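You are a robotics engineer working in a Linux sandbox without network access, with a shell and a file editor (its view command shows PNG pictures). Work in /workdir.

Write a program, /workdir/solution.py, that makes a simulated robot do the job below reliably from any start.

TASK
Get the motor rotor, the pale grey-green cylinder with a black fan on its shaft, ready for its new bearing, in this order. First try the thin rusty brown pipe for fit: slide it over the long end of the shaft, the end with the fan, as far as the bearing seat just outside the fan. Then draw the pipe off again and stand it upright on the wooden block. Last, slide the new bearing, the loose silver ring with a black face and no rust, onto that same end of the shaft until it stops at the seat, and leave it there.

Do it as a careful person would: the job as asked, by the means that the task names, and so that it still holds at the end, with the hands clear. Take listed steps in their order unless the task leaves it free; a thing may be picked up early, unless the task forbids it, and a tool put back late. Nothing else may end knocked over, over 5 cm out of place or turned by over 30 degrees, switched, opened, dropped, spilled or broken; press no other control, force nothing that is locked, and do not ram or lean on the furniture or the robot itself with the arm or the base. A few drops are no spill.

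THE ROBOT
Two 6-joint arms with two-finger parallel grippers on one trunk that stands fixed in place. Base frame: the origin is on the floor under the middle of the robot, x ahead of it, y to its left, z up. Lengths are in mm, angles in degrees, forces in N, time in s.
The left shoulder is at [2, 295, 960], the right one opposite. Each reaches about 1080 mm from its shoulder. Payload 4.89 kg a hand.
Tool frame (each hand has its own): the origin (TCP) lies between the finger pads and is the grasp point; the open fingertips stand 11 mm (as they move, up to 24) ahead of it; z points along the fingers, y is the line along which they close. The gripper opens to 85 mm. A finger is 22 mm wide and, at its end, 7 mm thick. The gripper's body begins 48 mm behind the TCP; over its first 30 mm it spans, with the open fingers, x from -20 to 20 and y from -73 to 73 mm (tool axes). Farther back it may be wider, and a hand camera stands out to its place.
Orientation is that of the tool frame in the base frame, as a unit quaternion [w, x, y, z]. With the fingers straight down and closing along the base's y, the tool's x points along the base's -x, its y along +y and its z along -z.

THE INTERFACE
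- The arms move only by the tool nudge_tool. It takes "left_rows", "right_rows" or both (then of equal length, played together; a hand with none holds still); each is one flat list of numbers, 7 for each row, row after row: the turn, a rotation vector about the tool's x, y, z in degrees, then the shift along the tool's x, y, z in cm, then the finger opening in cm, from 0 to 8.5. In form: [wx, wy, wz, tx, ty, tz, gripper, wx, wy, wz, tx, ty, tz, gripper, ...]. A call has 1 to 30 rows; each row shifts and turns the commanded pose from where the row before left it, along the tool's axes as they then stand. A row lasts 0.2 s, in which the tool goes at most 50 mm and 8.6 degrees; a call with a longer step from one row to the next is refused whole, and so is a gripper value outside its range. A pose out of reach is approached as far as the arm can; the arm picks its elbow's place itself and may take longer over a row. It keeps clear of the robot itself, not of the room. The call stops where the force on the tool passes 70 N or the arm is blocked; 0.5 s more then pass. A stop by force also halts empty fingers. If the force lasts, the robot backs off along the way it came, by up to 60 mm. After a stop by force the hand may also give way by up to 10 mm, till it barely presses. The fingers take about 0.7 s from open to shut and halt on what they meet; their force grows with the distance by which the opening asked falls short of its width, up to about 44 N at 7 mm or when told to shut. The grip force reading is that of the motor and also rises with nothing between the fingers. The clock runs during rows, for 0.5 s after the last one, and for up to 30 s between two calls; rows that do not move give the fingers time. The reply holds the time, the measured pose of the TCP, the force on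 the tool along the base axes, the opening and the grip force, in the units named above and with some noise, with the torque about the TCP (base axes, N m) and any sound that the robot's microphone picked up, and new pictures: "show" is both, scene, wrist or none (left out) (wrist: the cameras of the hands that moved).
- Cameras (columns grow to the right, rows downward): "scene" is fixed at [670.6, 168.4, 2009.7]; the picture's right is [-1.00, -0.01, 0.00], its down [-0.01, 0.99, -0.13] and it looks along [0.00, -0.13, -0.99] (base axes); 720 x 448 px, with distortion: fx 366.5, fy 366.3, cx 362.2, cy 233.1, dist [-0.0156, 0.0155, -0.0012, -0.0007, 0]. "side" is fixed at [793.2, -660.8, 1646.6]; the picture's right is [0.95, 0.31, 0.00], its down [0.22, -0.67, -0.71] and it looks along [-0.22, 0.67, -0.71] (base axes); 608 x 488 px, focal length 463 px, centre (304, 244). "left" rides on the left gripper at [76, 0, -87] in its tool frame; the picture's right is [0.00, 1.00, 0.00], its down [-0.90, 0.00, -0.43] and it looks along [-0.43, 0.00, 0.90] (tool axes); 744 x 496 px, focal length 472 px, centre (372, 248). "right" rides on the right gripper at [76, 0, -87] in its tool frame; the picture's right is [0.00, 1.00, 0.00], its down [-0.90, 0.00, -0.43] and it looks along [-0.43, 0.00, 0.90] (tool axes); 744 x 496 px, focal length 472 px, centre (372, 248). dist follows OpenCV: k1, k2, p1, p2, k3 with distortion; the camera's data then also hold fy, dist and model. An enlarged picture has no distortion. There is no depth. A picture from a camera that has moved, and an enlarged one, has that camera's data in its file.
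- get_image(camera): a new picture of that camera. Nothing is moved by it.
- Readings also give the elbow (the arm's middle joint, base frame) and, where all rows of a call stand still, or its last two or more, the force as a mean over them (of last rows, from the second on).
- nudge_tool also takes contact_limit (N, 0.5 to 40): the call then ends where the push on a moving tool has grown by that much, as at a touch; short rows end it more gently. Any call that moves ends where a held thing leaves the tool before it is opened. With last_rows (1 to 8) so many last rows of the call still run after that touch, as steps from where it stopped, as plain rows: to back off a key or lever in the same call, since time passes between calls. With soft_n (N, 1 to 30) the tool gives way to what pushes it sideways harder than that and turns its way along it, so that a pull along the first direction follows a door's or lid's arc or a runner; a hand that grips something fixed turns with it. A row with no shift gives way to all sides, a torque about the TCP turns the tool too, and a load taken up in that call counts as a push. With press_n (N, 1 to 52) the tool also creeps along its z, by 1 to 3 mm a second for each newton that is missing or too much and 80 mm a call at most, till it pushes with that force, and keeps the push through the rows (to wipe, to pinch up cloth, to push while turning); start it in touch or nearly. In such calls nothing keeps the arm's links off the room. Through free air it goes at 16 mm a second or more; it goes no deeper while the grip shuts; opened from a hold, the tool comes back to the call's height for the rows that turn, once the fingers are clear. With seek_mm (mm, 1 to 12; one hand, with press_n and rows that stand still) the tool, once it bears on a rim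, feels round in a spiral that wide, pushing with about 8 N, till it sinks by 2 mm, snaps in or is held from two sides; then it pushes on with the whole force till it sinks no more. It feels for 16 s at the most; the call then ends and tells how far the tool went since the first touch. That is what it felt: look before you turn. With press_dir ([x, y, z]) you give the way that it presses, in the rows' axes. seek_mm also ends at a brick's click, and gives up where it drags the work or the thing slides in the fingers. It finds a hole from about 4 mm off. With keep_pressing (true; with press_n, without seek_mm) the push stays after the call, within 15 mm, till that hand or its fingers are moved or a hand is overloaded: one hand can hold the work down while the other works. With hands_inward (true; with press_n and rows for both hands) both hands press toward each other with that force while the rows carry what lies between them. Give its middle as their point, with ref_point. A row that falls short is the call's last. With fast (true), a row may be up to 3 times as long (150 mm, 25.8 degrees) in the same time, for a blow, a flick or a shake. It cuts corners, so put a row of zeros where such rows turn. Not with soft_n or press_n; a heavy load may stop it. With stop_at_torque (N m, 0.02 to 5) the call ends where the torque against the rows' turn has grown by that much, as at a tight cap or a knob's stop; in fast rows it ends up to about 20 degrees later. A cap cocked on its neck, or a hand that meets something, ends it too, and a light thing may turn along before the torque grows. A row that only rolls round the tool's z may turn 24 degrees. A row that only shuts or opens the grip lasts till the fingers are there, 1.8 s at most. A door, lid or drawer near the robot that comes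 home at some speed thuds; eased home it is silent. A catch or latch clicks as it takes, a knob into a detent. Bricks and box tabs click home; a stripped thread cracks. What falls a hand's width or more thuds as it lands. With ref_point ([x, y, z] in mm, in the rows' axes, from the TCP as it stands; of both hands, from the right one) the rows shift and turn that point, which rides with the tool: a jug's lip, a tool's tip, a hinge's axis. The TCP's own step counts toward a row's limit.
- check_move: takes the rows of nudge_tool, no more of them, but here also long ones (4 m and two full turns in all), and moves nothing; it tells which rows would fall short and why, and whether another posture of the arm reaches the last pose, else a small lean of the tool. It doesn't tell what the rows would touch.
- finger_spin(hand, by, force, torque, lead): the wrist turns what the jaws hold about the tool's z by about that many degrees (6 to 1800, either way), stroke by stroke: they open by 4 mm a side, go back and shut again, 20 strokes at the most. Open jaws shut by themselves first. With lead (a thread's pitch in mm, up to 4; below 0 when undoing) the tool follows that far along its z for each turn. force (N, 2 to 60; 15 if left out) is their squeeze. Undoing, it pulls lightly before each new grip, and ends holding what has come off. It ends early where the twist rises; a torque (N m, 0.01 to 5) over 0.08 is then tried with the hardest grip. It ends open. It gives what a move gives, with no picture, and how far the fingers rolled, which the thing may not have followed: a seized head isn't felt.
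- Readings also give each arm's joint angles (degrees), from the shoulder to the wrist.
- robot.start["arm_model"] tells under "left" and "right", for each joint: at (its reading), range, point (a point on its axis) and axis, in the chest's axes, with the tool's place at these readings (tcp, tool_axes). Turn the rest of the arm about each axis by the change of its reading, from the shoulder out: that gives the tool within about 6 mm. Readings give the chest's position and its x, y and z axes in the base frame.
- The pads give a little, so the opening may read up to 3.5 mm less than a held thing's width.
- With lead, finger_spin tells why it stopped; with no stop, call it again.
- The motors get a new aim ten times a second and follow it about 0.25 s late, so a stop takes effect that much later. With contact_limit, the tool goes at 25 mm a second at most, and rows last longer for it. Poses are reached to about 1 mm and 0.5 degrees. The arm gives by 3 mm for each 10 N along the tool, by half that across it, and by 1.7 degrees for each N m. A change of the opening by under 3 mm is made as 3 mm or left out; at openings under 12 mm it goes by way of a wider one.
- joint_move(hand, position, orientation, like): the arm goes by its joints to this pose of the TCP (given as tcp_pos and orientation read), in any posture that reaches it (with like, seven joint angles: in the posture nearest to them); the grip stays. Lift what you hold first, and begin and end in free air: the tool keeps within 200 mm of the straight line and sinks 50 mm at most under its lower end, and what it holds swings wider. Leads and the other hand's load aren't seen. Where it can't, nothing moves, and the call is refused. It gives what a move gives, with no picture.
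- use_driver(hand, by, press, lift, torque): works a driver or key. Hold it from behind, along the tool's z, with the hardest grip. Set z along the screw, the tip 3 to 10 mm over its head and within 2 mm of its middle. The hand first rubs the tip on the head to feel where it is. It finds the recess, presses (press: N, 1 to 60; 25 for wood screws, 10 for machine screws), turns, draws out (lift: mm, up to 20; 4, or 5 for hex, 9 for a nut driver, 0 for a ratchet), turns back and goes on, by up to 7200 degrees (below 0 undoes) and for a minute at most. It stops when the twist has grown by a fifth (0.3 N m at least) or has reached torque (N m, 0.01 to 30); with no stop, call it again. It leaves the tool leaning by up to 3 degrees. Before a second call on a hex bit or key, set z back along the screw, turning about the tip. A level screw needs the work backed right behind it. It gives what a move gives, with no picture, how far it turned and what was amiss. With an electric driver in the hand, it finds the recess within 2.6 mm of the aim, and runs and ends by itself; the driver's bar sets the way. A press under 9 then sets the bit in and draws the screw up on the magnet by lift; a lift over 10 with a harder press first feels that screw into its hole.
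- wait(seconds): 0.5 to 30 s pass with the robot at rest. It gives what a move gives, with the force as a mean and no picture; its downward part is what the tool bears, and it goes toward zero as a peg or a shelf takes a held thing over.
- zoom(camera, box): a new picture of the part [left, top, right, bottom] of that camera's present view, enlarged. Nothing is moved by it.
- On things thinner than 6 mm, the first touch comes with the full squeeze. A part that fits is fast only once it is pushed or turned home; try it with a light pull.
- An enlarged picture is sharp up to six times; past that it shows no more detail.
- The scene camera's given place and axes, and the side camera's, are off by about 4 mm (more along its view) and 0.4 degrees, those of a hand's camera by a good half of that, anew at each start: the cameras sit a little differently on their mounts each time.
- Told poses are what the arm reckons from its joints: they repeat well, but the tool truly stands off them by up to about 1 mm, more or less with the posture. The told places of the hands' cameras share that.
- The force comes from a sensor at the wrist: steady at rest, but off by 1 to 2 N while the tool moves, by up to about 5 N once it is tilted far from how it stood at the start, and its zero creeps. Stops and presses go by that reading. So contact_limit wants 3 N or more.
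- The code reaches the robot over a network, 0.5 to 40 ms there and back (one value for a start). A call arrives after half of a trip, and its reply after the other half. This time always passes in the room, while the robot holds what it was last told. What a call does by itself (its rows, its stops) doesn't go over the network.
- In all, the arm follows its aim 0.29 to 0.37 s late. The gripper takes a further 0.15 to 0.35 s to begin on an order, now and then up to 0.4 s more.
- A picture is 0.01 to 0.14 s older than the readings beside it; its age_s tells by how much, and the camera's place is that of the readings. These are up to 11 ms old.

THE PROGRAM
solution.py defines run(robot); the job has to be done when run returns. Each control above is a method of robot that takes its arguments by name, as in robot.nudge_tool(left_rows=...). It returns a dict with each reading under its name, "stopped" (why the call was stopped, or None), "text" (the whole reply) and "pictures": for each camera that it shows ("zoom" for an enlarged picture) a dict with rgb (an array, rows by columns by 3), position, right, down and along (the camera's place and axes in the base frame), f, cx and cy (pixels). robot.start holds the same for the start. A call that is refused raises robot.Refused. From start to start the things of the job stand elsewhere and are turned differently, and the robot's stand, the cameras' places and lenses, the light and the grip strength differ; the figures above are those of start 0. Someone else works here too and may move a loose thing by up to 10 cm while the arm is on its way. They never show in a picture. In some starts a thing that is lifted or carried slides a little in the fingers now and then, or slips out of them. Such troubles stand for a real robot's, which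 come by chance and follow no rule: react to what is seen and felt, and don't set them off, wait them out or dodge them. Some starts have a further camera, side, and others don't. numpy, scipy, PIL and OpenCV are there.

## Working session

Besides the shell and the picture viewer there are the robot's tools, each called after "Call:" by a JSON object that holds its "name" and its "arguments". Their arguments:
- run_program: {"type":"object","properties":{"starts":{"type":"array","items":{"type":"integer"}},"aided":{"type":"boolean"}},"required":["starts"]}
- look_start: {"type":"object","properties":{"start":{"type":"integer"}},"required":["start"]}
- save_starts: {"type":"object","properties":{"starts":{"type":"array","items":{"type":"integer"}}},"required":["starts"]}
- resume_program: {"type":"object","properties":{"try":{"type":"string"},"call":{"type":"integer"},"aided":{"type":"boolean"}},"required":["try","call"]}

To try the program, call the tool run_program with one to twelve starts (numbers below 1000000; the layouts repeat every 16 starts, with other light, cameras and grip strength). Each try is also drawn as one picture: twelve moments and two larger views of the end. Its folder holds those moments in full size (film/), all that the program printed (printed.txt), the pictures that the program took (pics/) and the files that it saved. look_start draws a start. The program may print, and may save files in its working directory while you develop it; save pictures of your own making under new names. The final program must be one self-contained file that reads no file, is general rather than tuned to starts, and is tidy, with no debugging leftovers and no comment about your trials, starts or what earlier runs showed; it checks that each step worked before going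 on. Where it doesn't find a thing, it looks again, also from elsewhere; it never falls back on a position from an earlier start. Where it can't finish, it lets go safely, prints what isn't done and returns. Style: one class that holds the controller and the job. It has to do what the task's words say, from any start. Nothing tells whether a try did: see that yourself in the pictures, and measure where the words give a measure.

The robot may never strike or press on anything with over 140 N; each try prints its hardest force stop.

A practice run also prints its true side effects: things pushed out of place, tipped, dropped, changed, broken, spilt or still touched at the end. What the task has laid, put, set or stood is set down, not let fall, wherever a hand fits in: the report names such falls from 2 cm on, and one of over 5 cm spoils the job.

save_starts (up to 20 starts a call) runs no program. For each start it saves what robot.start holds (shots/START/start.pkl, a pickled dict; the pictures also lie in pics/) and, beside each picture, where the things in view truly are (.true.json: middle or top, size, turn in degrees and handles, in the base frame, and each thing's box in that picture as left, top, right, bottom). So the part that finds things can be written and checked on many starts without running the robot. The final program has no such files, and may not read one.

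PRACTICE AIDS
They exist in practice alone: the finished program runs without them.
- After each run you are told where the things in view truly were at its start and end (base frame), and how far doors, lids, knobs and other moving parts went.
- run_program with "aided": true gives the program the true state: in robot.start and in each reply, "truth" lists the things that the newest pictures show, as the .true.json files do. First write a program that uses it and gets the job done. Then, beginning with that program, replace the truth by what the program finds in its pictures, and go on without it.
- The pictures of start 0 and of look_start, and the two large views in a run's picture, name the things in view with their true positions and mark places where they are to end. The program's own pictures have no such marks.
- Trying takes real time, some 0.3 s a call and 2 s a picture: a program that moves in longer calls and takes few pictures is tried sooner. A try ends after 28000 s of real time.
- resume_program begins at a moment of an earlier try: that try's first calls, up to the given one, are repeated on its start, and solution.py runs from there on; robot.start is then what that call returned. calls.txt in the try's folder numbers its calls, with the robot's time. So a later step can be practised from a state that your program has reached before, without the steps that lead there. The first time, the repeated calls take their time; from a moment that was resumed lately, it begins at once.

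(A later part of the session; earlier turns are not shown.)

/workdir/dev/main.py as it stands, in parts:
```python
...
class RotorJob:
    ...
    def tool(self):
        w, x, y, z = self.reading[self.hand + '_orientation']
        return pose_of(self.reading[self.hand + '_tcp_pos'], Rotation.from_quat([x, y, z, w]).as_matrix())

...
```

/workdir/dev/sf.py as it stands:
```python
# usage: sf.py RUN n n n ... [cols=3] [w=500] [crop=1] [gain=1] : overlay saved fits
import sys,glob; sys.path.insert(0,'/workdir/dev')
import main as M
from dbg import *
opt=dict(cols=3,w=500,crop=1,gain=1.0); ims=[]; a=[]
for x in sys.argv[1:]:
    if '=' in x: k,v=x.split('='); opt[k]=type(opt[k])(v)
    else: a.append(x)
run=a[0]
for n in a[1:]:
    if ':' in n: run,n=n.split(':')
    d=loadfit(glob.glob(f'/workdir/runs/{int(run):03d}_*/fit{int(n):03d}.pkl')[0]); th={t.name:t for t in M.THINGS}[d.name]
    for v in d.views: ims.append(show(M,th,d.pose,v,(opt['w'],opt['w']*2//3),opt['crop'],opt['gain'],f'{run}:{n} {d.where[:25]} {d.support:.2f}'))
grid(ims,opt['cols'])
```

```bash
cd /workdir; sed 's/<slide_to_seat//; s/<try_pipe//; s/the force on the tool changed.*//' runs/011_start2/log.txt | cut -c1-175 | sed -n '1,100p'
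```

```text
  fit001 fingers __init__ s=0.95 at [ 511.   225.9 1193. ] z [-0.001, -0.002, -1.0] moved [ 1.72 -1.02 -1.02  0.   -0.  ]
  fit002 fingers __init__ s=0.95 at [ 359.6 -149.1 1286.7] z [-0.001, 0.001, -1.0] moved [-1.37  1.56 -0.24 -0.   -0.  ]
   4.8 l travel<park<use n=16 at [420.2, 480.0, 1240.6] F=[0.2, -0.2, -0.4] w=85.2 q=[-31, -18, 91, 72, 90, -31] 
   8.5 r travel<measure_bench<survey n=15 at [539.5, -320.2, 1240.0] F=[0.0, 0.7, -0.1] w=85.2 q=[-4, -1, 77, 76, 90, -4] 
  12.7 r travel<measure_bench<survey n=12 at [539.5, -139.8, 1239.9] F=[0.0, 0.2, 0.2] w=85.2 q=[16, 8, 67, 75, 90, 16] 
  20.9 r travel<park<survey n=21 at [419.7, -480.3, 1239.6] F=[0.5, 1.0, 0.0] w=85.2 q=[-31, -18, 91, 72, 90, -31] 
  like block [[686.0, -290.0]]
  25.9 r travel<look_at<look_at n=19 at [673.6, -297.2, 1107.7] F=[-0.1, -0.1, 0.6] w=85.2 q=[-1, 16, 76, 93, 90, -31] 
  like block [[690.0, -302.0]]
  fit003 block recognise<find<survey s=0.89 at [ 689.2 -300.7  897.7] z [0.0, -0.0, 1.0] moved [ 1.29  0.86  0.99  0.02 -0.02]
  fit004 block recognise<find<survey s=0.40 at [ 694.4 -305.8  896.9] z [0.0, 0.0, 1.0] moved [-4.49  3.61  0.19  0.   -0.  ]
  fit005 block recognise<find<survey s=0.84 at [ 689.  -300.7  898.2] z [0.0, -0.0, 1.0] moved [-0.06  0.21  0.47  0.   -0.  ]
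  like rotor [[790.0, -178.0]]
  32.2 r travel<look_at<look_at n=10 at [698.8, -166.8, 1124.3] F=[0.6, -0.4, -0.5] w=85.2 q=[8, 15, 83, 116, 82, -22] 
  like rotor [[771.0, -173.0], [719.0, -141.0]]
  fit006 rotor recognise<find<survey s=0.24 at [ 761.3 -167.1  919. ] z [-0.454, -0.876, 0.163] moved [ 9.53 -1.18 -3.39  0.01 -1.37]
  fit007 rotor recognise<find<survey s=0.27 at [ 765.2 -180.7  919.3] z [-0.252, -0.954, 0.164] moved [ 7.72 -2.85  8.42 -0.06  5.14]
  fit008 rotor recognise<find<survey s=0.27 at [ 771.6 -181.4  922.3] z [-0.181, -0.97, 0.164] moved [ 2.7   0.26  8.2  -0.06  3.36]
  fit009 rotor recognise<find<survey s=0.71 at [ 790.4 -186.4  920.8] z [0.008, -0.987, 0.163] moved [10.7  -1.59 10.02 -0.1   8.32]
  fit010 rotor recognise<find<survey s=0.71 at [ 790.5 -186.4  920.8] z [0.008, -0.987, 0.163] moved [-0.84 -1.72 10.5  -0.01  2.41]
  fit011 rotor recognise<find<survey s=0.14 at [ 708.4 -128.5  919.7] z [-0.881, -0.445, 0.163] moved [ 4.73 -1.1  -0.01 -0.01 -5.13]
  fit012 rotor recognise<find<survey s=0.16 at [ 706.7 -138.1  920.1] z [-0.773, -0.612, 0.164] moved [ 0.68 -1.83  7.21 -0.03  0.37]
  fit013 rotor recognise<find<survey s=0.16 at [ 708.  -147.9  923.2] z [-0.735, -0.658, 0.163] moved [-2.57  0.32 12.99  0.02 -2.14]
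  fit014 rotor recognise<find<survey s=0.19 at [ 712.  -153.3  921.7] z [-0.683, -0.712, 0.163] moved [-7.76 -1.29 13.4   0.02 -3.72]
  fit015 rotor recognise<find<survey s=0.18 at [ 715.  -159.6  921.7] z [-0.576, -0.801, 0.163] moved [-13.58  -1.6   15.48  -0.01  -1.73]
  fit016 rotor recognise<find<survey s=0.68 at [ 790.5 -186.3  920.5] z [0.008, -0.987, 0.162] moved [ 0.13 -0.25 -0.21  0.04 -0.  ]
  fit017 rotor recognise<find<survey s=0.69 at [ 790.5 -186.3  920.5] z [0.007, -0.987, 0.163] moved [ 0.08 -0.2  -0.19  0.04 -0.01]
## Done: finding the rotor and the block. bench 858.75
  like pipe [[640.0, -58.0]]
  44.9 r travel<look_at<look_at n=14 at [625.4, -33.4, 1102.8] F=[0.3, -0.3, 0.2] w=85.2 q=[23, 25, 65, 90, 90, -7] 
  like pipe [[642.0, -66.0], [757.0, -76.0]]
  fit018 pipe recognise<find<pick s=0.53 at [ 650.7 -134.8  870.4] z [-0.114, 0.993, 0.012] moved [-2.43 -0.33 -1.9   0.01  1.56]
  fit019 pipe recognise<find<pick s=0.83 at [639.5  -0.3 870.7] z [0.098, -0.995, 0.012] moved [ 2.97 -0.04  1.95 -0.    0.64]
  fit020 pipe recognise<find<pick s=0.52 at [ 762.9 -141.3  870.6] z [-0.119, 0.993, 0.011] moved [ 0.1  -0.22  1.85  0.04  1.83]
  fit021 pipe recognise<find<pick s=0.50 at [748.3  -6.7 869.9] z [0.103, -0.995, 0.012] moved [-2.92 -0.86 -2.18 -0.01  0.91]
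  fit022 pipe recognise<find<pick s=0.82 at [639.4  -0.3 871.1] z [0.098, -0.995, 0.012] moved [-0.08  0.38  0.02 -0.02 -0.04]
  55.6 r travel<pick<take n=26 at [649.2, -104.2, 940.9] F=[1.1, 0.8, 1.0] w=60.1 q=[6, 25, 95, 120, 61, -90] 
  fit023 pipe pick<take s=0.75 at [639.5  -1.5 871.8] z [0.097, -0.995, 0.013] moved [-0.01  0.66  1.22 -0.06 -0.01]
  58.2 r move<pick<take n=1 at [649.0, -99.0, 936.0] F=[1.9, 0.7, 0.8] w=60.1 q=[6, 25, 95, 121, 61, -89] 
  61.2 r feel<pick<take n=12 at [646.8, -76.0, 896.3] F=[1.1, 0.5, 0.6] w=60.1 q=[9, 29, 96, 126, 61, -87] 
  64.4 r feel<just_off_bench<pick n=18 at [646.9, -76.2, 881.9] F=[0.8, 1.0, 1.3] w=60.1 q=[9, 30, 97, 129, 61, -86] STOP stopped in row 13 (right hand): the force on the tool
  65.5 r move<pick<take n=1 at [646.7, -76.1, 887.7] F=[1.1, 1.1, 0.2] w=60.5 q=[9, 30, 97, 129, 61, -86] 
  67.2 r set_fingers<pick<take n=1 at [646.3, -76.3, 887.8] F=[1.0, 1.6, 0.5] w=24.1 q=[9, 30, 97, 129, 61, -86] 
  68.4 r move<get_clear<pick n=3 at [646.3, -76.3, 933.0] F=[1.5, 0.7, -2.1] w=24.1 q=[9, 26, 95, 123, 61, -86] 
  fit024 pipe measure_hold<pick<take s=0.69 at [639.1  -1.1 917.6] z [0.101, -0.995, -0.014] moved [-0.1   2.52 -0.21  1.47  0.24]
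  74.0 r travel<sight_shaft n=13 at [657.2, -260.6, 1033.8] F=[0.9, 0.8, -2.2] w=24.1 q=[-6, 10, 102, 123, 69, -99] 
  78.7 r travel<sight_shaft n=14 at [858.4, -250.6, 1087.0] F=[0.4, 0.7, -2.1] w=24.1 q=[-4, 36, 57, 105, 70, -96] 
  fit025 rotor sight_shaft s=0.72 at [ 789.2 -187.1  921. ] z [0.006, -0.986, 0.165] moved [-1.22  0.69  0.85 -0.16 -0.05]
  84.9 r travel<sight_shaft n=11 at [775.7, -321.1, 999.0] F=[1.0, 0.8, -1.8] w=24.1 q=[-10, 26, 85, 120, 68, -103] 
  86.2 r move<sight_shaft n=3 at [788.8, -329.5, 949.5] F=[0.4, 0.4, -2.0] w=24.1 q=[-11, 30, 86, 126, 68, -104] 
  87.7 r feel<sight_shaft n=4 at [788.1, -316.2, 946.9] F=[0.5, -0.1, -2.0] w=24.1 q=[-10, 30, 87, 127, 68, -103] mouth [ -0.5  -11.78  56.26] 
  fit026 pipe measure_hold<sight_shaft s=0.82 at [ 791.  -243.7  922.2] z [0.023, -0.995, 0.102] moved [-0.05  3.45 -0.2   3.7   0.01]
  fit027 rotor sight_shaft s=0.76 at [ 789.7 -187.   921.4] z [0.006, -0.986, 0.165] moved [ 0.59  0.19  0.05 -0.01  0.01]
  91.2 r move<pass_step n=1 at [785.7, -316.4, 960.5] F=[1.0, 0.4, -2.5] w=24.1 q=[-8, 29, 86, 126, 72, -101] mouth [ 0.05 -0.07 59.5 ] 
  92.5 r feel<centre<pass_step n=3 at [786.1, -309.7, 959.5] F=[0.2, 0.2, -2.1] w=24.1 q=[-8, 29, 86, 127, 73, -100] mouth [ 0.51 -0.06 52.73] 
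  93.4 r feel<centre<pass_step n=1 at [785.9, -309.6, 959.7] F=[0.6, 0.2, -2.2] w=24.1 q=[-8, 29, 86, 127, 73, -100] mouth [ 0.37  0.2  52.67] 
  94.3 r feel<centre<pass_step n=1 at [785.1, -309.8, 959.2] F=[0.9, 0.0, -2.2] w=24.1 q=[-8, 29, 86, 127, 73, -100] mouth [-0.54 -0.11 52.78] 
  95.2 r feel<centre<pass_step n=1 at [786.1, -309.5, 959.2] F=[0.7, 0.2, -2.1] w=24.1 q=[-8, 29, 86, 127, 73, -100] mouth [ 0.44 -0.32 52.49] 
  96.0 r feel<centre<pass_step n=1 at [785.3, -310.0, 959.9] F=[0.5, 0.3, -2.3] w=24.1 q=[-8, 29, 86, 127, 73, -100] mouth [-0.18  0.48 53.09] 
  96.9 r feel<centre<pass_step n=1 at [785.2, -308.9, 959.2] F=[0.5, 0.1, -2.4] w=24.1 q=[-8, 29, 86, 127, 73, -100] mouth [-0.4   0.01 51.89] 
  98.8 r feel<slide<pass_step n=6 at [785.5, -293.9, 956.6] F=[0.5, -0.2, -1.8] w=24.1 q=[-6, 29, 86, 128, 73, -99] mouth [-0.05 -0.17 36.67] 
 102.1 r feel<slide<pass_step n=13 at [786.2, -280.2, 953.8] F=[0.5, 0.2, -2.3] w=24.1 q=[-5, 30, 86, 128, 73, -98] mouth [ 0.59 -0.85 22.7 ] 
 104.2 r feel<slide n=7 at [785.6, -263.0, 950.9] F=[0.5, 0.1, -2.6] w=24.1 q=[-4, 30, 86, 129, 74, -96] mouth [ 0.1  -0.74  5.25] 
 107.5 r feel<slide n=13 at [785.8, -247.8, 948.9] F=[0.4, -0.1, -2.3] w=24.1 q=[-2, 31, 86, 130, 74, -95] mouth [  0.52  -0.3  -10.07] 
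 108.4 r feel<slide n=1 at [785.9, -247.9, 948.6] F=[0.1, 0.4, -2.2] w=24.1 q=[-2, 31, 86, 130, 74, -95] mouth [  0.54  -0.62 -10.02] 
 109.2 r feel<slide n=1 at [785.9, -247.9, 948.6] F=[0.2, 0.4, -2.0] w=24.1 q=[-2, 31, 86, 130, 74, -95] mouth [  0.54  -0.62 -10.02] 
 110.1 r feel<slide n=1 at [785.9, -247.9, 948.6] F=[0.0, 0.1, -2.1] w=24.1 q=[-2, 31, 86, 130, 74, -95] mouth [  0.54  -0.62 -10.02] 
 111.0 r feel<slide n=1 at [785.9, -247.9, 948.6] F=[0.5, 0.2, -2.1] w=24.1 q=[-2, 31, 86, 130, 74, -95] mouth [  0.54  -0.62 -10.02] 
 111.9 r feel<slide n=1 at [785.9, -247.9, 948.6] F=[0.0, 0.4, -2.0] w=24.1 q=[-2, 31, 86, 130, 74, -95] mouth [  0.54  -0.62 -10.02] 
 112.8 r feel<slide n=1 at [785.9, -247.9, 948.6] F=[0.3, 0.1, -2.5] w=24.1 q=[-2, 31, 86, 130, 74, -95] mouth [  0.54  -0.62 -10.02] 
 113.7 r feel<slide n=1 at [785.9, -247.9, 948.6] F=[0.0, 0.6, -2.0] w=24.1 q=[-2, 31, 86, 130, 74, -95] mouth [  0.54  -0.62 -10.02] 
## Setback: the pipe met no stop on the shaft. bench 858.75
 114.9 r move<get_clear n=3 at [785.3, -246.2, 992.2] F=[-0.1, 5.7, -13.1] w=24.1 q=[-2, 28, 82, 123, 74, -95] mouth [10.23 41.23 -4.45] 
 118.0 r travel<sight_shaft n=9 at [685.9, -254.9, 1068.5] F=[0.9, 1.2, -2.7] w=24.1 q=[-3, 18, 81, 99, 75, -93] 
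  fit028 rotor sight_shaft s=0.07 at [ 792.2 -187.7  921.4] z [-0.001, -0.986, 0.165] moved [ 2.48 -0.09  0.7   0.01 -0.4 ]
 123.6 r travel<look_at<look_at n=11 at [655.2, -151.3, 1111.8] F=[0.0, 0.0, -2.5] w=24.1 q=[12, 20, 70, 90, 90, -78] 
  like rotor [[737.0, -175.0], [757.0, -95.0]]
  fit029 rotor recognise<find s=0.76 at [ 726.4 -173.9  920.4] z [-0.292, -0.943, 0.162] moved [10.61 -0.63  1.93 -0.    8.68]
  fit030 rotor recognise<find s=0.76 at [ 726.4 -173.9  920.5] z [-0.292, -0.942, 0.163] moved [-0.11 -0.68  2.5   0.02  2.75]
  fit031 rotor recognise<find s=0.76 at [ 726.4 -173.9  920.4] z [-0.292, -0.943, 0.163] moved [-10.82  -0.63   1.91   0.03  -3.16]
  fit032 rotor recognise<find s=0.76 at [ 726.4 -173.8  920.4] z [-0.292, -0.943, 0.161] moved [-21.4   -0.43   0.2    0.01  -9.06]
  fit033 rotor recognise<find s=0.21 at [ 736.5 -174.1  918.2] z [-0.072, -0.984, 0.163] moved [-21.69  -2.07  -2.95  -0.01  -2.18]
  fit034 rotor recognise<find s=0.27 at [777.3 -81.8 922. ] z [0.263, 0.951, 0.162] moved [ 7.05 -1.55 17.12  0.02  6.46]
  fit035 rotor recognise<find s=0.24 at [777.  -82.  922.9] z [0.26, 0.952, 0.163] moved [-4.96 -0.68 17.04  0.03  0.73]
  fit036 rotor recognise<find s=0.28 at [ 762.7 -101.   919.7] z [0.25, 0.954, 0.163] moved [-6.34 -0.18 -5.49 -0.01 -4.61]
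  fit037 rotor recognise<find s=0.30 at [743.9 -97.5 919.3] z [0.146, 0.976, 0.163] moved [ 2.76 -0.71 -4.59  0.01 -4.43]
  fit038 rotor recognise<find s=0.27 at [725.2 -98.9 919.4] z [-0.11, 0.981, 0.162] moved [11.48 -0.44 -5.57  0.02  4.36]
  fit039 rotor recognise<find s=0.10 at [ 797.8 -171.   918. ] z [-0.078, -0.983, 0.165] moved [  8.15  -0.6  -16.37  -0.02  -4.83]
  fit040 rotor recognise<find s=0.76 at [ 726.3 -173.9  920.5] z [-0.292, -0.943, 0.161] moved [-0.06  0.08  0.06  0.01 -0.  ]
  fit041 rotor recognise<find s=0.78 at [ 726.3 -173.9  920.6] z [-0.292, -0.943, 0.162] moved [-0.06  0.1   0.07  0.02 -0.  ]
  fit042 rotor recognise<find s=0.78 at [ 726.3 -173.9  920.6] z [-0.292, -0.943, 0.162] moved [-0.07  0.13  0.09  0.02 -0.01]
  fit043 rotor recognise<find s=0.78 at [ 726.3 -173.9  920.5] z [-0.292, -0.943, 0.161] moved [-0.07  0.12  0.09  0.01 -0.01]
 137.7 r travel<sight_shaft n=14 at [604.1, -205.8, 1065.5] F=[0.7, 1.2, -1.8] w=24.1 q=[2, 6, 98, 110, 76, -70] 
 142.1 r travel<sight_shaft n=13 at [805.7, -269.0, 1066.7] F=[-0.2, 0.8, -2.2] w=24.1 q=[-4, 32, 62, 99, 75, -75] 
  fit044 rotor sight_shaft s=0.76 at [ 725.9 -173.9  921.9] z [-0.292, -0.942, 0.167] moved [-0.41  1.33  0.34 -0.28 -0.01]
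 148.5 r travel<sight_shaft n=11 at [685.9, -300.2, 1003.9] F=[0.9, 0.8, -1.7] w=24.1 q=[-7, 17, 93, 113, 75, -79] 
 149.9 r move<sight_shaft n=3 at [684.1, -309.4, 952.1] F=[1.1, 0.8, -1.0] w=24.1 q=[-8, 20, 98, 120, 75, -80] 
 151.4 r feel<sight_shaft n=4 at [688.1, -295.9, 949.4] F=[0.1, -0.2, -1.8] w=24.1 q=[-7, 20, 98, 122, 75, -79] mouth [  0.65 -12.04  55.94] 
  fit045 pipe measure_hold<sight_shaft s=0.52 at [ 709.6 -228.6  913.9] z [-0.291, -0.933, 0.214] moved [-0.13 -5.44 -1.13 -2.8   0.15]
  fit046 pipe measure_hold<sight_shaft s=0.89 at [ 710.1 -229.5  905.6] z [-0.292, -0.92, 0.263] moved [  0.53 -13.7   -1.84  -5.68  -0.08]
```

```bash
cd /workdir; cat > dev/lg.sh <<'EOF'
#!/bin/sh
# lg.sh RUNDIR from to
sed 's/<slide_to_seat//; s/<try_pipe//; s/STOP stopped in row \([0-9]*\).*the force on the tool.*/TOUCH\1/; s/ q=\[[^]]*\]//; s/<look_at<look_at/<look/' /workdir/runs/$1/log.txt | grep -v 'recognise.*s=0\.[0-3]' | cut -c1-165 | sed -n "$2,$3p"
EOF
chmod +x dev/lg.sh; dev/lg.sh 011_start2 1 400 | grep -v 'feel<slide n=1 \|centre<pass_step\|recognise' | sed -n '/^ 151.4/,$p' | tail -n 85; python3 dev/sf.py 11 24 26 27 w=500 2>&1 | tail -1
```

```text
 212.8 r feel<slide<pass_step n=7 at [702.9, -283.3, 965.0] F=[0.6, 0.6, -2.2] w=24.1 mouth [-0.14  0.19 37.42] 
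 217.0 r feel<slide<pass_step n=13 at [707.2, -268.7, 961.4] F=[0.6, 0.0, -2.2] w=24.1 mouth [-0.07 -0.63 21.74] 
 219.1 r feel<slide n=7 at [710.8, -253.6, 958.3] F=[1.0, 0.2, -2.0] w=24.1 mouth [-0.78 -1.35  6.01] 
 221.3 r feel<slide n=14 at [712.8, -247.4, 958.0] F=[0.7, 0.6, -2.3] w=24.1 mouth [-0.57 -0.57 -0.47] TOUCH9
 223.6 r feel<slide n=8 at [715.2, -238.8, 956.2] F=[0.7, 0.2, -2.2] w=24.1 mouth [-0.73 -0.78 -9.6 ] 
## Setback: the pipe met no stop on the shaft. bench 858.75
 233.4 r feel<slide<get_clear n=19 at [693.5, -308.8, 968.2] F=[1.0, 0.9, -1.8] w=24.1 mouth [-2.13 -0.89 64.61] 
 236.5 r travel<sight_shaft n=10 at [612.9, -214.3, 1073.7] F=[1.0, 0.6, -2.6] w=24.1 
 240.9 r travel<sight_shaft n=13 at [813.1, -272.5, 1075.1] F=[0.1, 1.1, -2.4] w=24.1 
  fit051 rotor sight_shaft s=0.69 at [ 732.8 -176.4  921.6] z [-0.273, -0.948, 0.165] moved [-0.75  0.01  0.06 -0.02  0.01]
 247.3 r travel<sight_shaft n=11 at [694.8, -308.9, 1009.7] F=[1.3, 0.9, -1.9] w=24.1 
 248.6 r move<sight_shaft n=3 at [692.6, -315.4, 958.2] F=[0.7, 1.0, -1.5] w=24.1 
 250.0 r feel<sight_shaft n=4 at [695.5, -302.1, 955.6] F=[1.1, 0.2, -2.4] w=24.1 mouth [ -0.41 -11.86  55.47] 
  fit052 pipe measure_hold<sight_shaft s=0.88 at [ 716.5 -231.1  916.4] z [-0.271, -0.945, 0.183] moved [-0.1  -2.78 -0.04 -1.3   0.19]
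  fit053 rotor sight_shaft s=0.78 at [ 733.4 -176.6  921.6] z [-0.273, -0.948, 0.165] moved [ 0.6   0.04  0.02  0.01 -0.01]
 253.8 r move<pass_step n=1 at [695.3, -305.1, 969.3] F=[0.9, 1.1, -2.7] w=24.1 mouth [-0.3  -0.7  60.25] 
 261.6 r feel<slide<pass_step n=7 at [702.1, -282.6, 966.9] F=[1.1, 0.8, -2.5] w=24.1 mouth [-0.09  0.79 36.68] 
 265.5 r feel<slide<pass_step n=12 at [705.6, -269.7, 963.9] F=[0.5, 0.6, -2.0] w=24.1 mouth [-0.3   0.04 23.  ] 
 267.6 r feel<slide n=7 at [710.3, -252.9, 961.1] F=[0.5, -0.1, -1.7] w=24.1 mouth [-0.43  0.16  5.33] 
 269.8 r feel<slide n=13 at [711.7, -247.8, 960.2] F=[-0.1, -1.2, -2.2] w=24.1 mouth [-0.5   0.15 -0.03] TOUCH8
 271.0 r feel<slide n=9 at [711.8, -247.8, 960.4] F=[0.2, -1.1, -1.1] w=24.1 mouth [-0.4   0.35 -0.02] TOUCH3
## Done: trying the pipe on the shaft. bench 858.75
 275.1 r feel<slide<get_clear n=17 at [694.4, -309.9, 970.2] F=[0.9, 0.7, -2.3] w=24.1 mouth [ 0.06 -0.63 65.2 ] 
 278.3 r travel<look n=12 at [554.1, -322.8, 1077.8] F=[0.2, 0.4, -2.8] w=24.1 
  like block [[685.0, -305.0]]
 291.4 r travel<set_down<stand_pipe n=38 at [687.9, -329.1, 1022.0] F=[1.6, 1.6, -0.8] w=24.1 
  fit059 pipe measure_hold<set_down<stand_pipe s=0.81 at [ 682.1 -306.5  940.2] z [-0.002, -0.0, 1.0] moved [-0.69  1.87 -1.78  0.    0.03]
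 294.1 r move<set_down<stand_pipe n=2 at [686.9, -327.6, 992.3] F=[2.2, 1.4, -0.4] w=24.1 
 297.0 r feel<set_down<stand_pipe n=16 at [686.7, -327.1, 979.2] F=[1.7, 1.4, 1.7] w=24.1 TOUCH12
 298.8 r set_fingers<let_go<set_down n=1 at [686.7, -327.1, 979.2] F=[1.6, 1.5, 1.4] w=30.4 
 300.0 r set_fingers<let_go<set_down n=1 at [686.7, -327.1, 979.2] F=[1.4, 1.2, 1.4] w=60.5 
 303.5 r feel<get_clear<let_go n=14 at [701.5, -384.4, 1016.3] F=[1.7, 1.7, 1.0] w=60.5 
  fit060 pipe stand_pipe s=0.83 at [ 681.4 -304.5  897.2] z [-0.003, -0.001, 1.0] moved [-0.31  0.16 -0.27  0.07 -0.02]
## Done: standing the pipe on the block. bench 858.75
 310.1 r travel<look n=21 at [734.3, -122.7, 1143.1] F=[0.0, 0.3, -0.5] w=85.2 
  like rotor [[741.0, -174.0], [693.0, -138.0]]
  like bearing [[750.0, 500.0]]
 323.9 r travel<park<use n=27 at [422.9, -480.5, 1241.5] F=[0.3, 0.5, -0.3] w=85.2 
 328.6 l travel<look n=20 at [735.3, 500.0, 1096.6] F=[-0.4, 0.4, 0.7] w=85.2 
  like bearing [[755.0, 488.0]]
 336.2 l travel<pick<take n=20 at [755.3, 530.0, 930.0] F=[-0.7, 2.5, 2.2] w=60.5 
  fit079 bearing pick<take s=0.93 at [754.  487.1 856. ] z [0.0, 0.002, 1.0] moved [-1.13 -0.37  0.06 -0.11 -0.04]
 338.6 l move<pick<take n=1 at [754.0, 520.4, 923.6] F=[-1.0, 2.7, 2.1] w=60.5 
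 341.6 l feel<pick<take n=12 at [754.0, 492.2, 888.5] F=[-1.0, 2.1, 1.9] w=60.5 
 343.9 l feel<just_off_bench<pick n=18 at [754.0, 492.5, 881.5] F=[-0.8, 2.0, 2.7] w=60.5 TOUCH8
 344.7 l move<pick<take n=1 at [753.7, 492.8, 885.9] F=[-0.7, 2.6, 1.9] w=60.5 
 346.9 l set_fingers<pick<take n=1 at [753.7, 492.7, 886.2] F=[-1.4, 2.5, 1.7] w=40.0 
 348.2 l move<get_clear<pick n=3 at [753.8, 492.8, 931.0] F=[-0.7, 2.4, 1.6] w=29.2 STOP stopped in row 3 (left hand): the held thing left the tool; 
## Setback: the bearing has left the fingers. bench 858.75
 351.9 l feel<get_clear n=15 at [753.4, 536.2, 986.0] F=[-1.0, 2.3, 1.7] w=0.0 
 358.3 l travel<park<use n=28 at [420.7, 480.0, 1240.5] F=[0.0, 0.5, 0.3] w=0.0 
 363.6 r travel<look n=23 at [669.6, -167.4, 1124.1] F=[-0.3, 0.3, -0.2] w=85.2 
  like rotor [[746.0, -166.0], [750.0, -94.0]]
 379.5 r travel<park<use n=23 at [420.2, -480.4, 1239.8] F=[0.0, 0.5, -0.4] w=85.2 
 384.8 l travel<look n=19 at [740.2, 487.1, 1142.3] F=[-0.2, 0.7, 0.1] w=85.2 
  like bearing [[755.0, 487.0]]
 393.7 l travel<pick<take n=21 at [755.0, 531.6, 930.2] F=[-1.0, 2.4, 1.9] w=60.5 
  fit099 bearing pick<take s=0.92 at [754.2 487.6 856.2] z [0.0, 0.002, 1.0] moved [-0.75 -0.07 -0.23 -0.09 -0.04]
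 396.2 l move<pick<take n=1 at [754.8, 520.5, 924.4] F=[-1.0, 2.8, 2.0] w=60.5 
 399.3 l feel<pick<take n=12 at [754.1, 493.1, 887.6] F=[-0.9, 2.5, 1.6] w=60.5 
 401.2 l feel<just_off_bench<pick n=17 at [754.2, 493.3, 881.5] F=[-1.3, 2.2, 2.9] w=60.5 TOUCH7
 402.1 l move<pick<take n=1 at [754.1, 493.4, 886.0] F=[-0.9, 2.4, 1.7] w=60.5 
 404.3 l set_fingers<pick<take n=1 at [754.2, 493.5, 886.1] F=[-1.1, 2.7, 1.3] w=39.6 
 405.6 l move<get_clear<pick n=3 at [753.8, 492.9, 931.3] F=[-0.7, 2.4, 1.0] w=39.6 
  fit100 bearing measure_hold<pick<take s=0.58 at [753.9 488.1 902.1] z [0.002, 0.002, 1.0] moved [ 0.1   0.74 -2.76  0.14  0.  ]
 412.7 l travel<set_down<take n=19 at [753.2, 167.8, 932.0] F=[-0.7, 2.1, 0.6] w=39.6 
  fit101 bearing measure_hold<set_down<take s=0.62 at [751.9 163.  902.1] z [-0.0, -0.011, 1.0] moved [-0.01 -0.23 -0.76  0.59 -0.  ]
 415.4 l move<set_down<take n=2 at [753.1, 167.9, 903.0] F=[-0.9, 2.3, 0.7] w=39.6 
 419.0 l feel<set_down<take n=17 at [753.5, 167.7, 886.2] F=[-0.5, 2.3, 2.8] w=39.6 TOUCH15
 421.0 l set_fingers<let_go<set_down n=1 at [753.5, 167.7, 886.2] F=[-0.6, 2.4, 1.8] w=46.0 
 422.2 l set_fingers<let_go<set_down n=1 at [753.5, 167.7, 886.2] F=[-0.7, 2.5, 2.0] w=60.1 
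 425.9 l feel<get_clear<let_go n=15 at [764.3, 210.7, 940.9] F=[-0.5, 1.9, 1.1] w=60.1 
 434.6 l travel<park<use n=35 at [419.7, 479.7, 1239.4] F=[-0.2, 1.0, 0.3] w=60.1 
 443.0 r travel<look n=35 at [706.6, 81.9, 1073.8] F=[0.3, 0.7, 0.1] w=85.2 
  like bearing [[751.0, 162.0]]
 453.2 r travel<pick<take n=27 at [711.7, 175.1, 928.1] F=[-0.4, -0.4, -0.3] w=60.5 
  fit106 bearing pick<take s=0.90 at [752.6 161.1 855.7] z [0.004, 0.005, 1.0] moved [-3.13 -1.17  1.15 -0.08  0.  ]
 455.8 r move<pick<take n=1 at [720.9, 169.9, 923.5] F=[-0.7, 0.3, -0.5] w=60.5 
 458.9 r feel<pick<take n=12 at [747.5, 162.7, 888.9] F=[-0.2, 0.0, -0.2] w=60.5 
 461.0 r feel<just_off_bench<pick n=18 at [747.4, 162.8, 881.8] F=[-0.6, -0.4, 1.1] w=60.5 TOUCH8
 461.9 r move<pick<take n=1 at [746.9, 162.8, 885.8] F=[-0.3, -0.1, -0.8] w=60.5 
 464.1 r set_fingers<pick<take n=1 at [746.9, 162.9, 886.2] F=[-0.4, 0.2, -1.2] w=39.6 
 465.4 r move<get_clear<pick n=3 at [747.0, 162.7, 930.6] F=[-0.2, 0.1, -1.5] w=39.6 
  fit107 bearing measure_hold<pick<take s=0.60 at [751.7 160.3 901.3] z [0.008, 0.009, 1.0] moved [-0.84  0.32 -3.09  0.29 -0.05]
## Setback: the shaft is out of reach. bench 858.75
```

```bash
cd /workdir; sed -i 's#glob.glob(f./workdir/runs/{int(run):03d}_\*/fit{int(n):03d}.pkl.)\[0\]#f"/workdir/runs/{run}/fit{int(n):03d}.pkl"#' dev/sf.py; python3 dev/sf.py 011_start2 24 26 52 59 27 100 107 99 w=500 gain=1.4; dev/lg.sh 011_start1 1 400 | grep -v 'feel<slide n=1 \|centre<pass_step\|recognise' | sed -n '12,45p'
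```

```text
  like rotor [[771.0, -176.0], [703.0, -104.0]]
## Done: finding the rotor and the block. bench 859.5
  like pipe [[560.0, 300.0]]
  45.4 r travel<park<use n=24 at [420.3, -480.7, 1238.5] F=[-0.1, 0.3, -0.4] w=85.1 
  48.9 l travel<look n=14 at [548.0, 338.8, 1104.0] F=[0.0, 1.0, 0.2] w=85.1 
  like pipe [[558.0, 354.0], [555.0, 179.0]]
  56.7 l travel<park<leads n=14 at [418.7, 479.5, 1238.7] F=[-0.8, -0.2, -0.3] w=85.1 
  like pipe [[560.0, 298.0], [560.0, 582.0], [560.0, 358.0]]
  62.0 l travel<look n=14 at [548.6, 337.4, 1104.2] F=[-0.2, 0.8, -0.1] w=85.1 
  like pipe [[558.0, 359.0], [555.0, 174.0]]
  70.8 l travel<look n=16 at [547.5, 614.1, 1103.8] F=[-0.3, 0.6, -0.4] w=85.1 
  like pipe [[555.0, 512.0], [548.0, 674.0]]
  85.1 l travel<pick<take n=33 at [552.8, 478.3, 942.5] F=[3.0, 0.3, 1.2] w=60.4 
  fit038 pipe pick<take s=0.28 at [563.8 589.9 877.1] z [-0.001, -1.0, 0.016] moved [10.2   4.69 -7.36 -0.13  0.01]
## Setback: the pipe is no longer where it was. bench 859.5
  90.3 l feel<get_clear n=14 at [552.9, 443.6, 1003.8] F=[2.6, -0.1, 0.1] w=60.4 
  94.9 l travel<look n=16 at [560.0, 470.7, 1104.6] F=[-1.0, 0.4, -0.2] w=85.1 
  like pipe []
  like pipe [[560.0, 300.0]]
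 101.4 l travel<look n=10 at [560.3, 317.6, 1103.6] F=[-0.5, 0.9, -0.3] w=85.1 
  like pipe []
 109.6 l travel<park<leads n=26 at [419.6, 480.1, 1240.1] F=[-0.2, -0.1, -1.1] w=85.1 
  like pipe [[560.0, 300.0], [560.0, 582.0], [560.0, 360.0]]
 114.9 l travel<look n=14 at [547.8, 339.8, 1103.3] F=[-0.7, 0.5, -0.4] w=85.1 
  like pipe [[558.0, 359.0], [555.0, 177.0]]
 124.5 l travel<look n=16 at [546.1, 614.2, 1103.1] F=[0.1, -0.5, -0.3] w=85.1 
  like pipe [[555.0, 512.0], [548.0, 674.0]]
 133.8 l travel<look n=13 at [548.2, 398.8, 1103.5] F=[0.1, 0.9, -0.4] w=85.1 
  like pipe [[558.0, 399.0], [555.0, 237.0]]
 143.6 l travel<park<leads n=13 at [419.0, 479.7, 1240.0] F=[-0.3, 0.8, -0.6] w=85.1 
  like pipe [[688.0, -250.0], [732.0, -292.0], [648.0, -60.0]]
 150.5 r travel<look n=22 at [707.3, -258.7, 1102.4] F=[-1.1, 0.0, -0.1] w=85.1 
  like pipe [[647.0, -88.0]]
 160.1 r travel<pick<take n=22 at [650.7, -104.8, 941.9] F=[-2.2, -0.6, -0.4] w=60.4 
```

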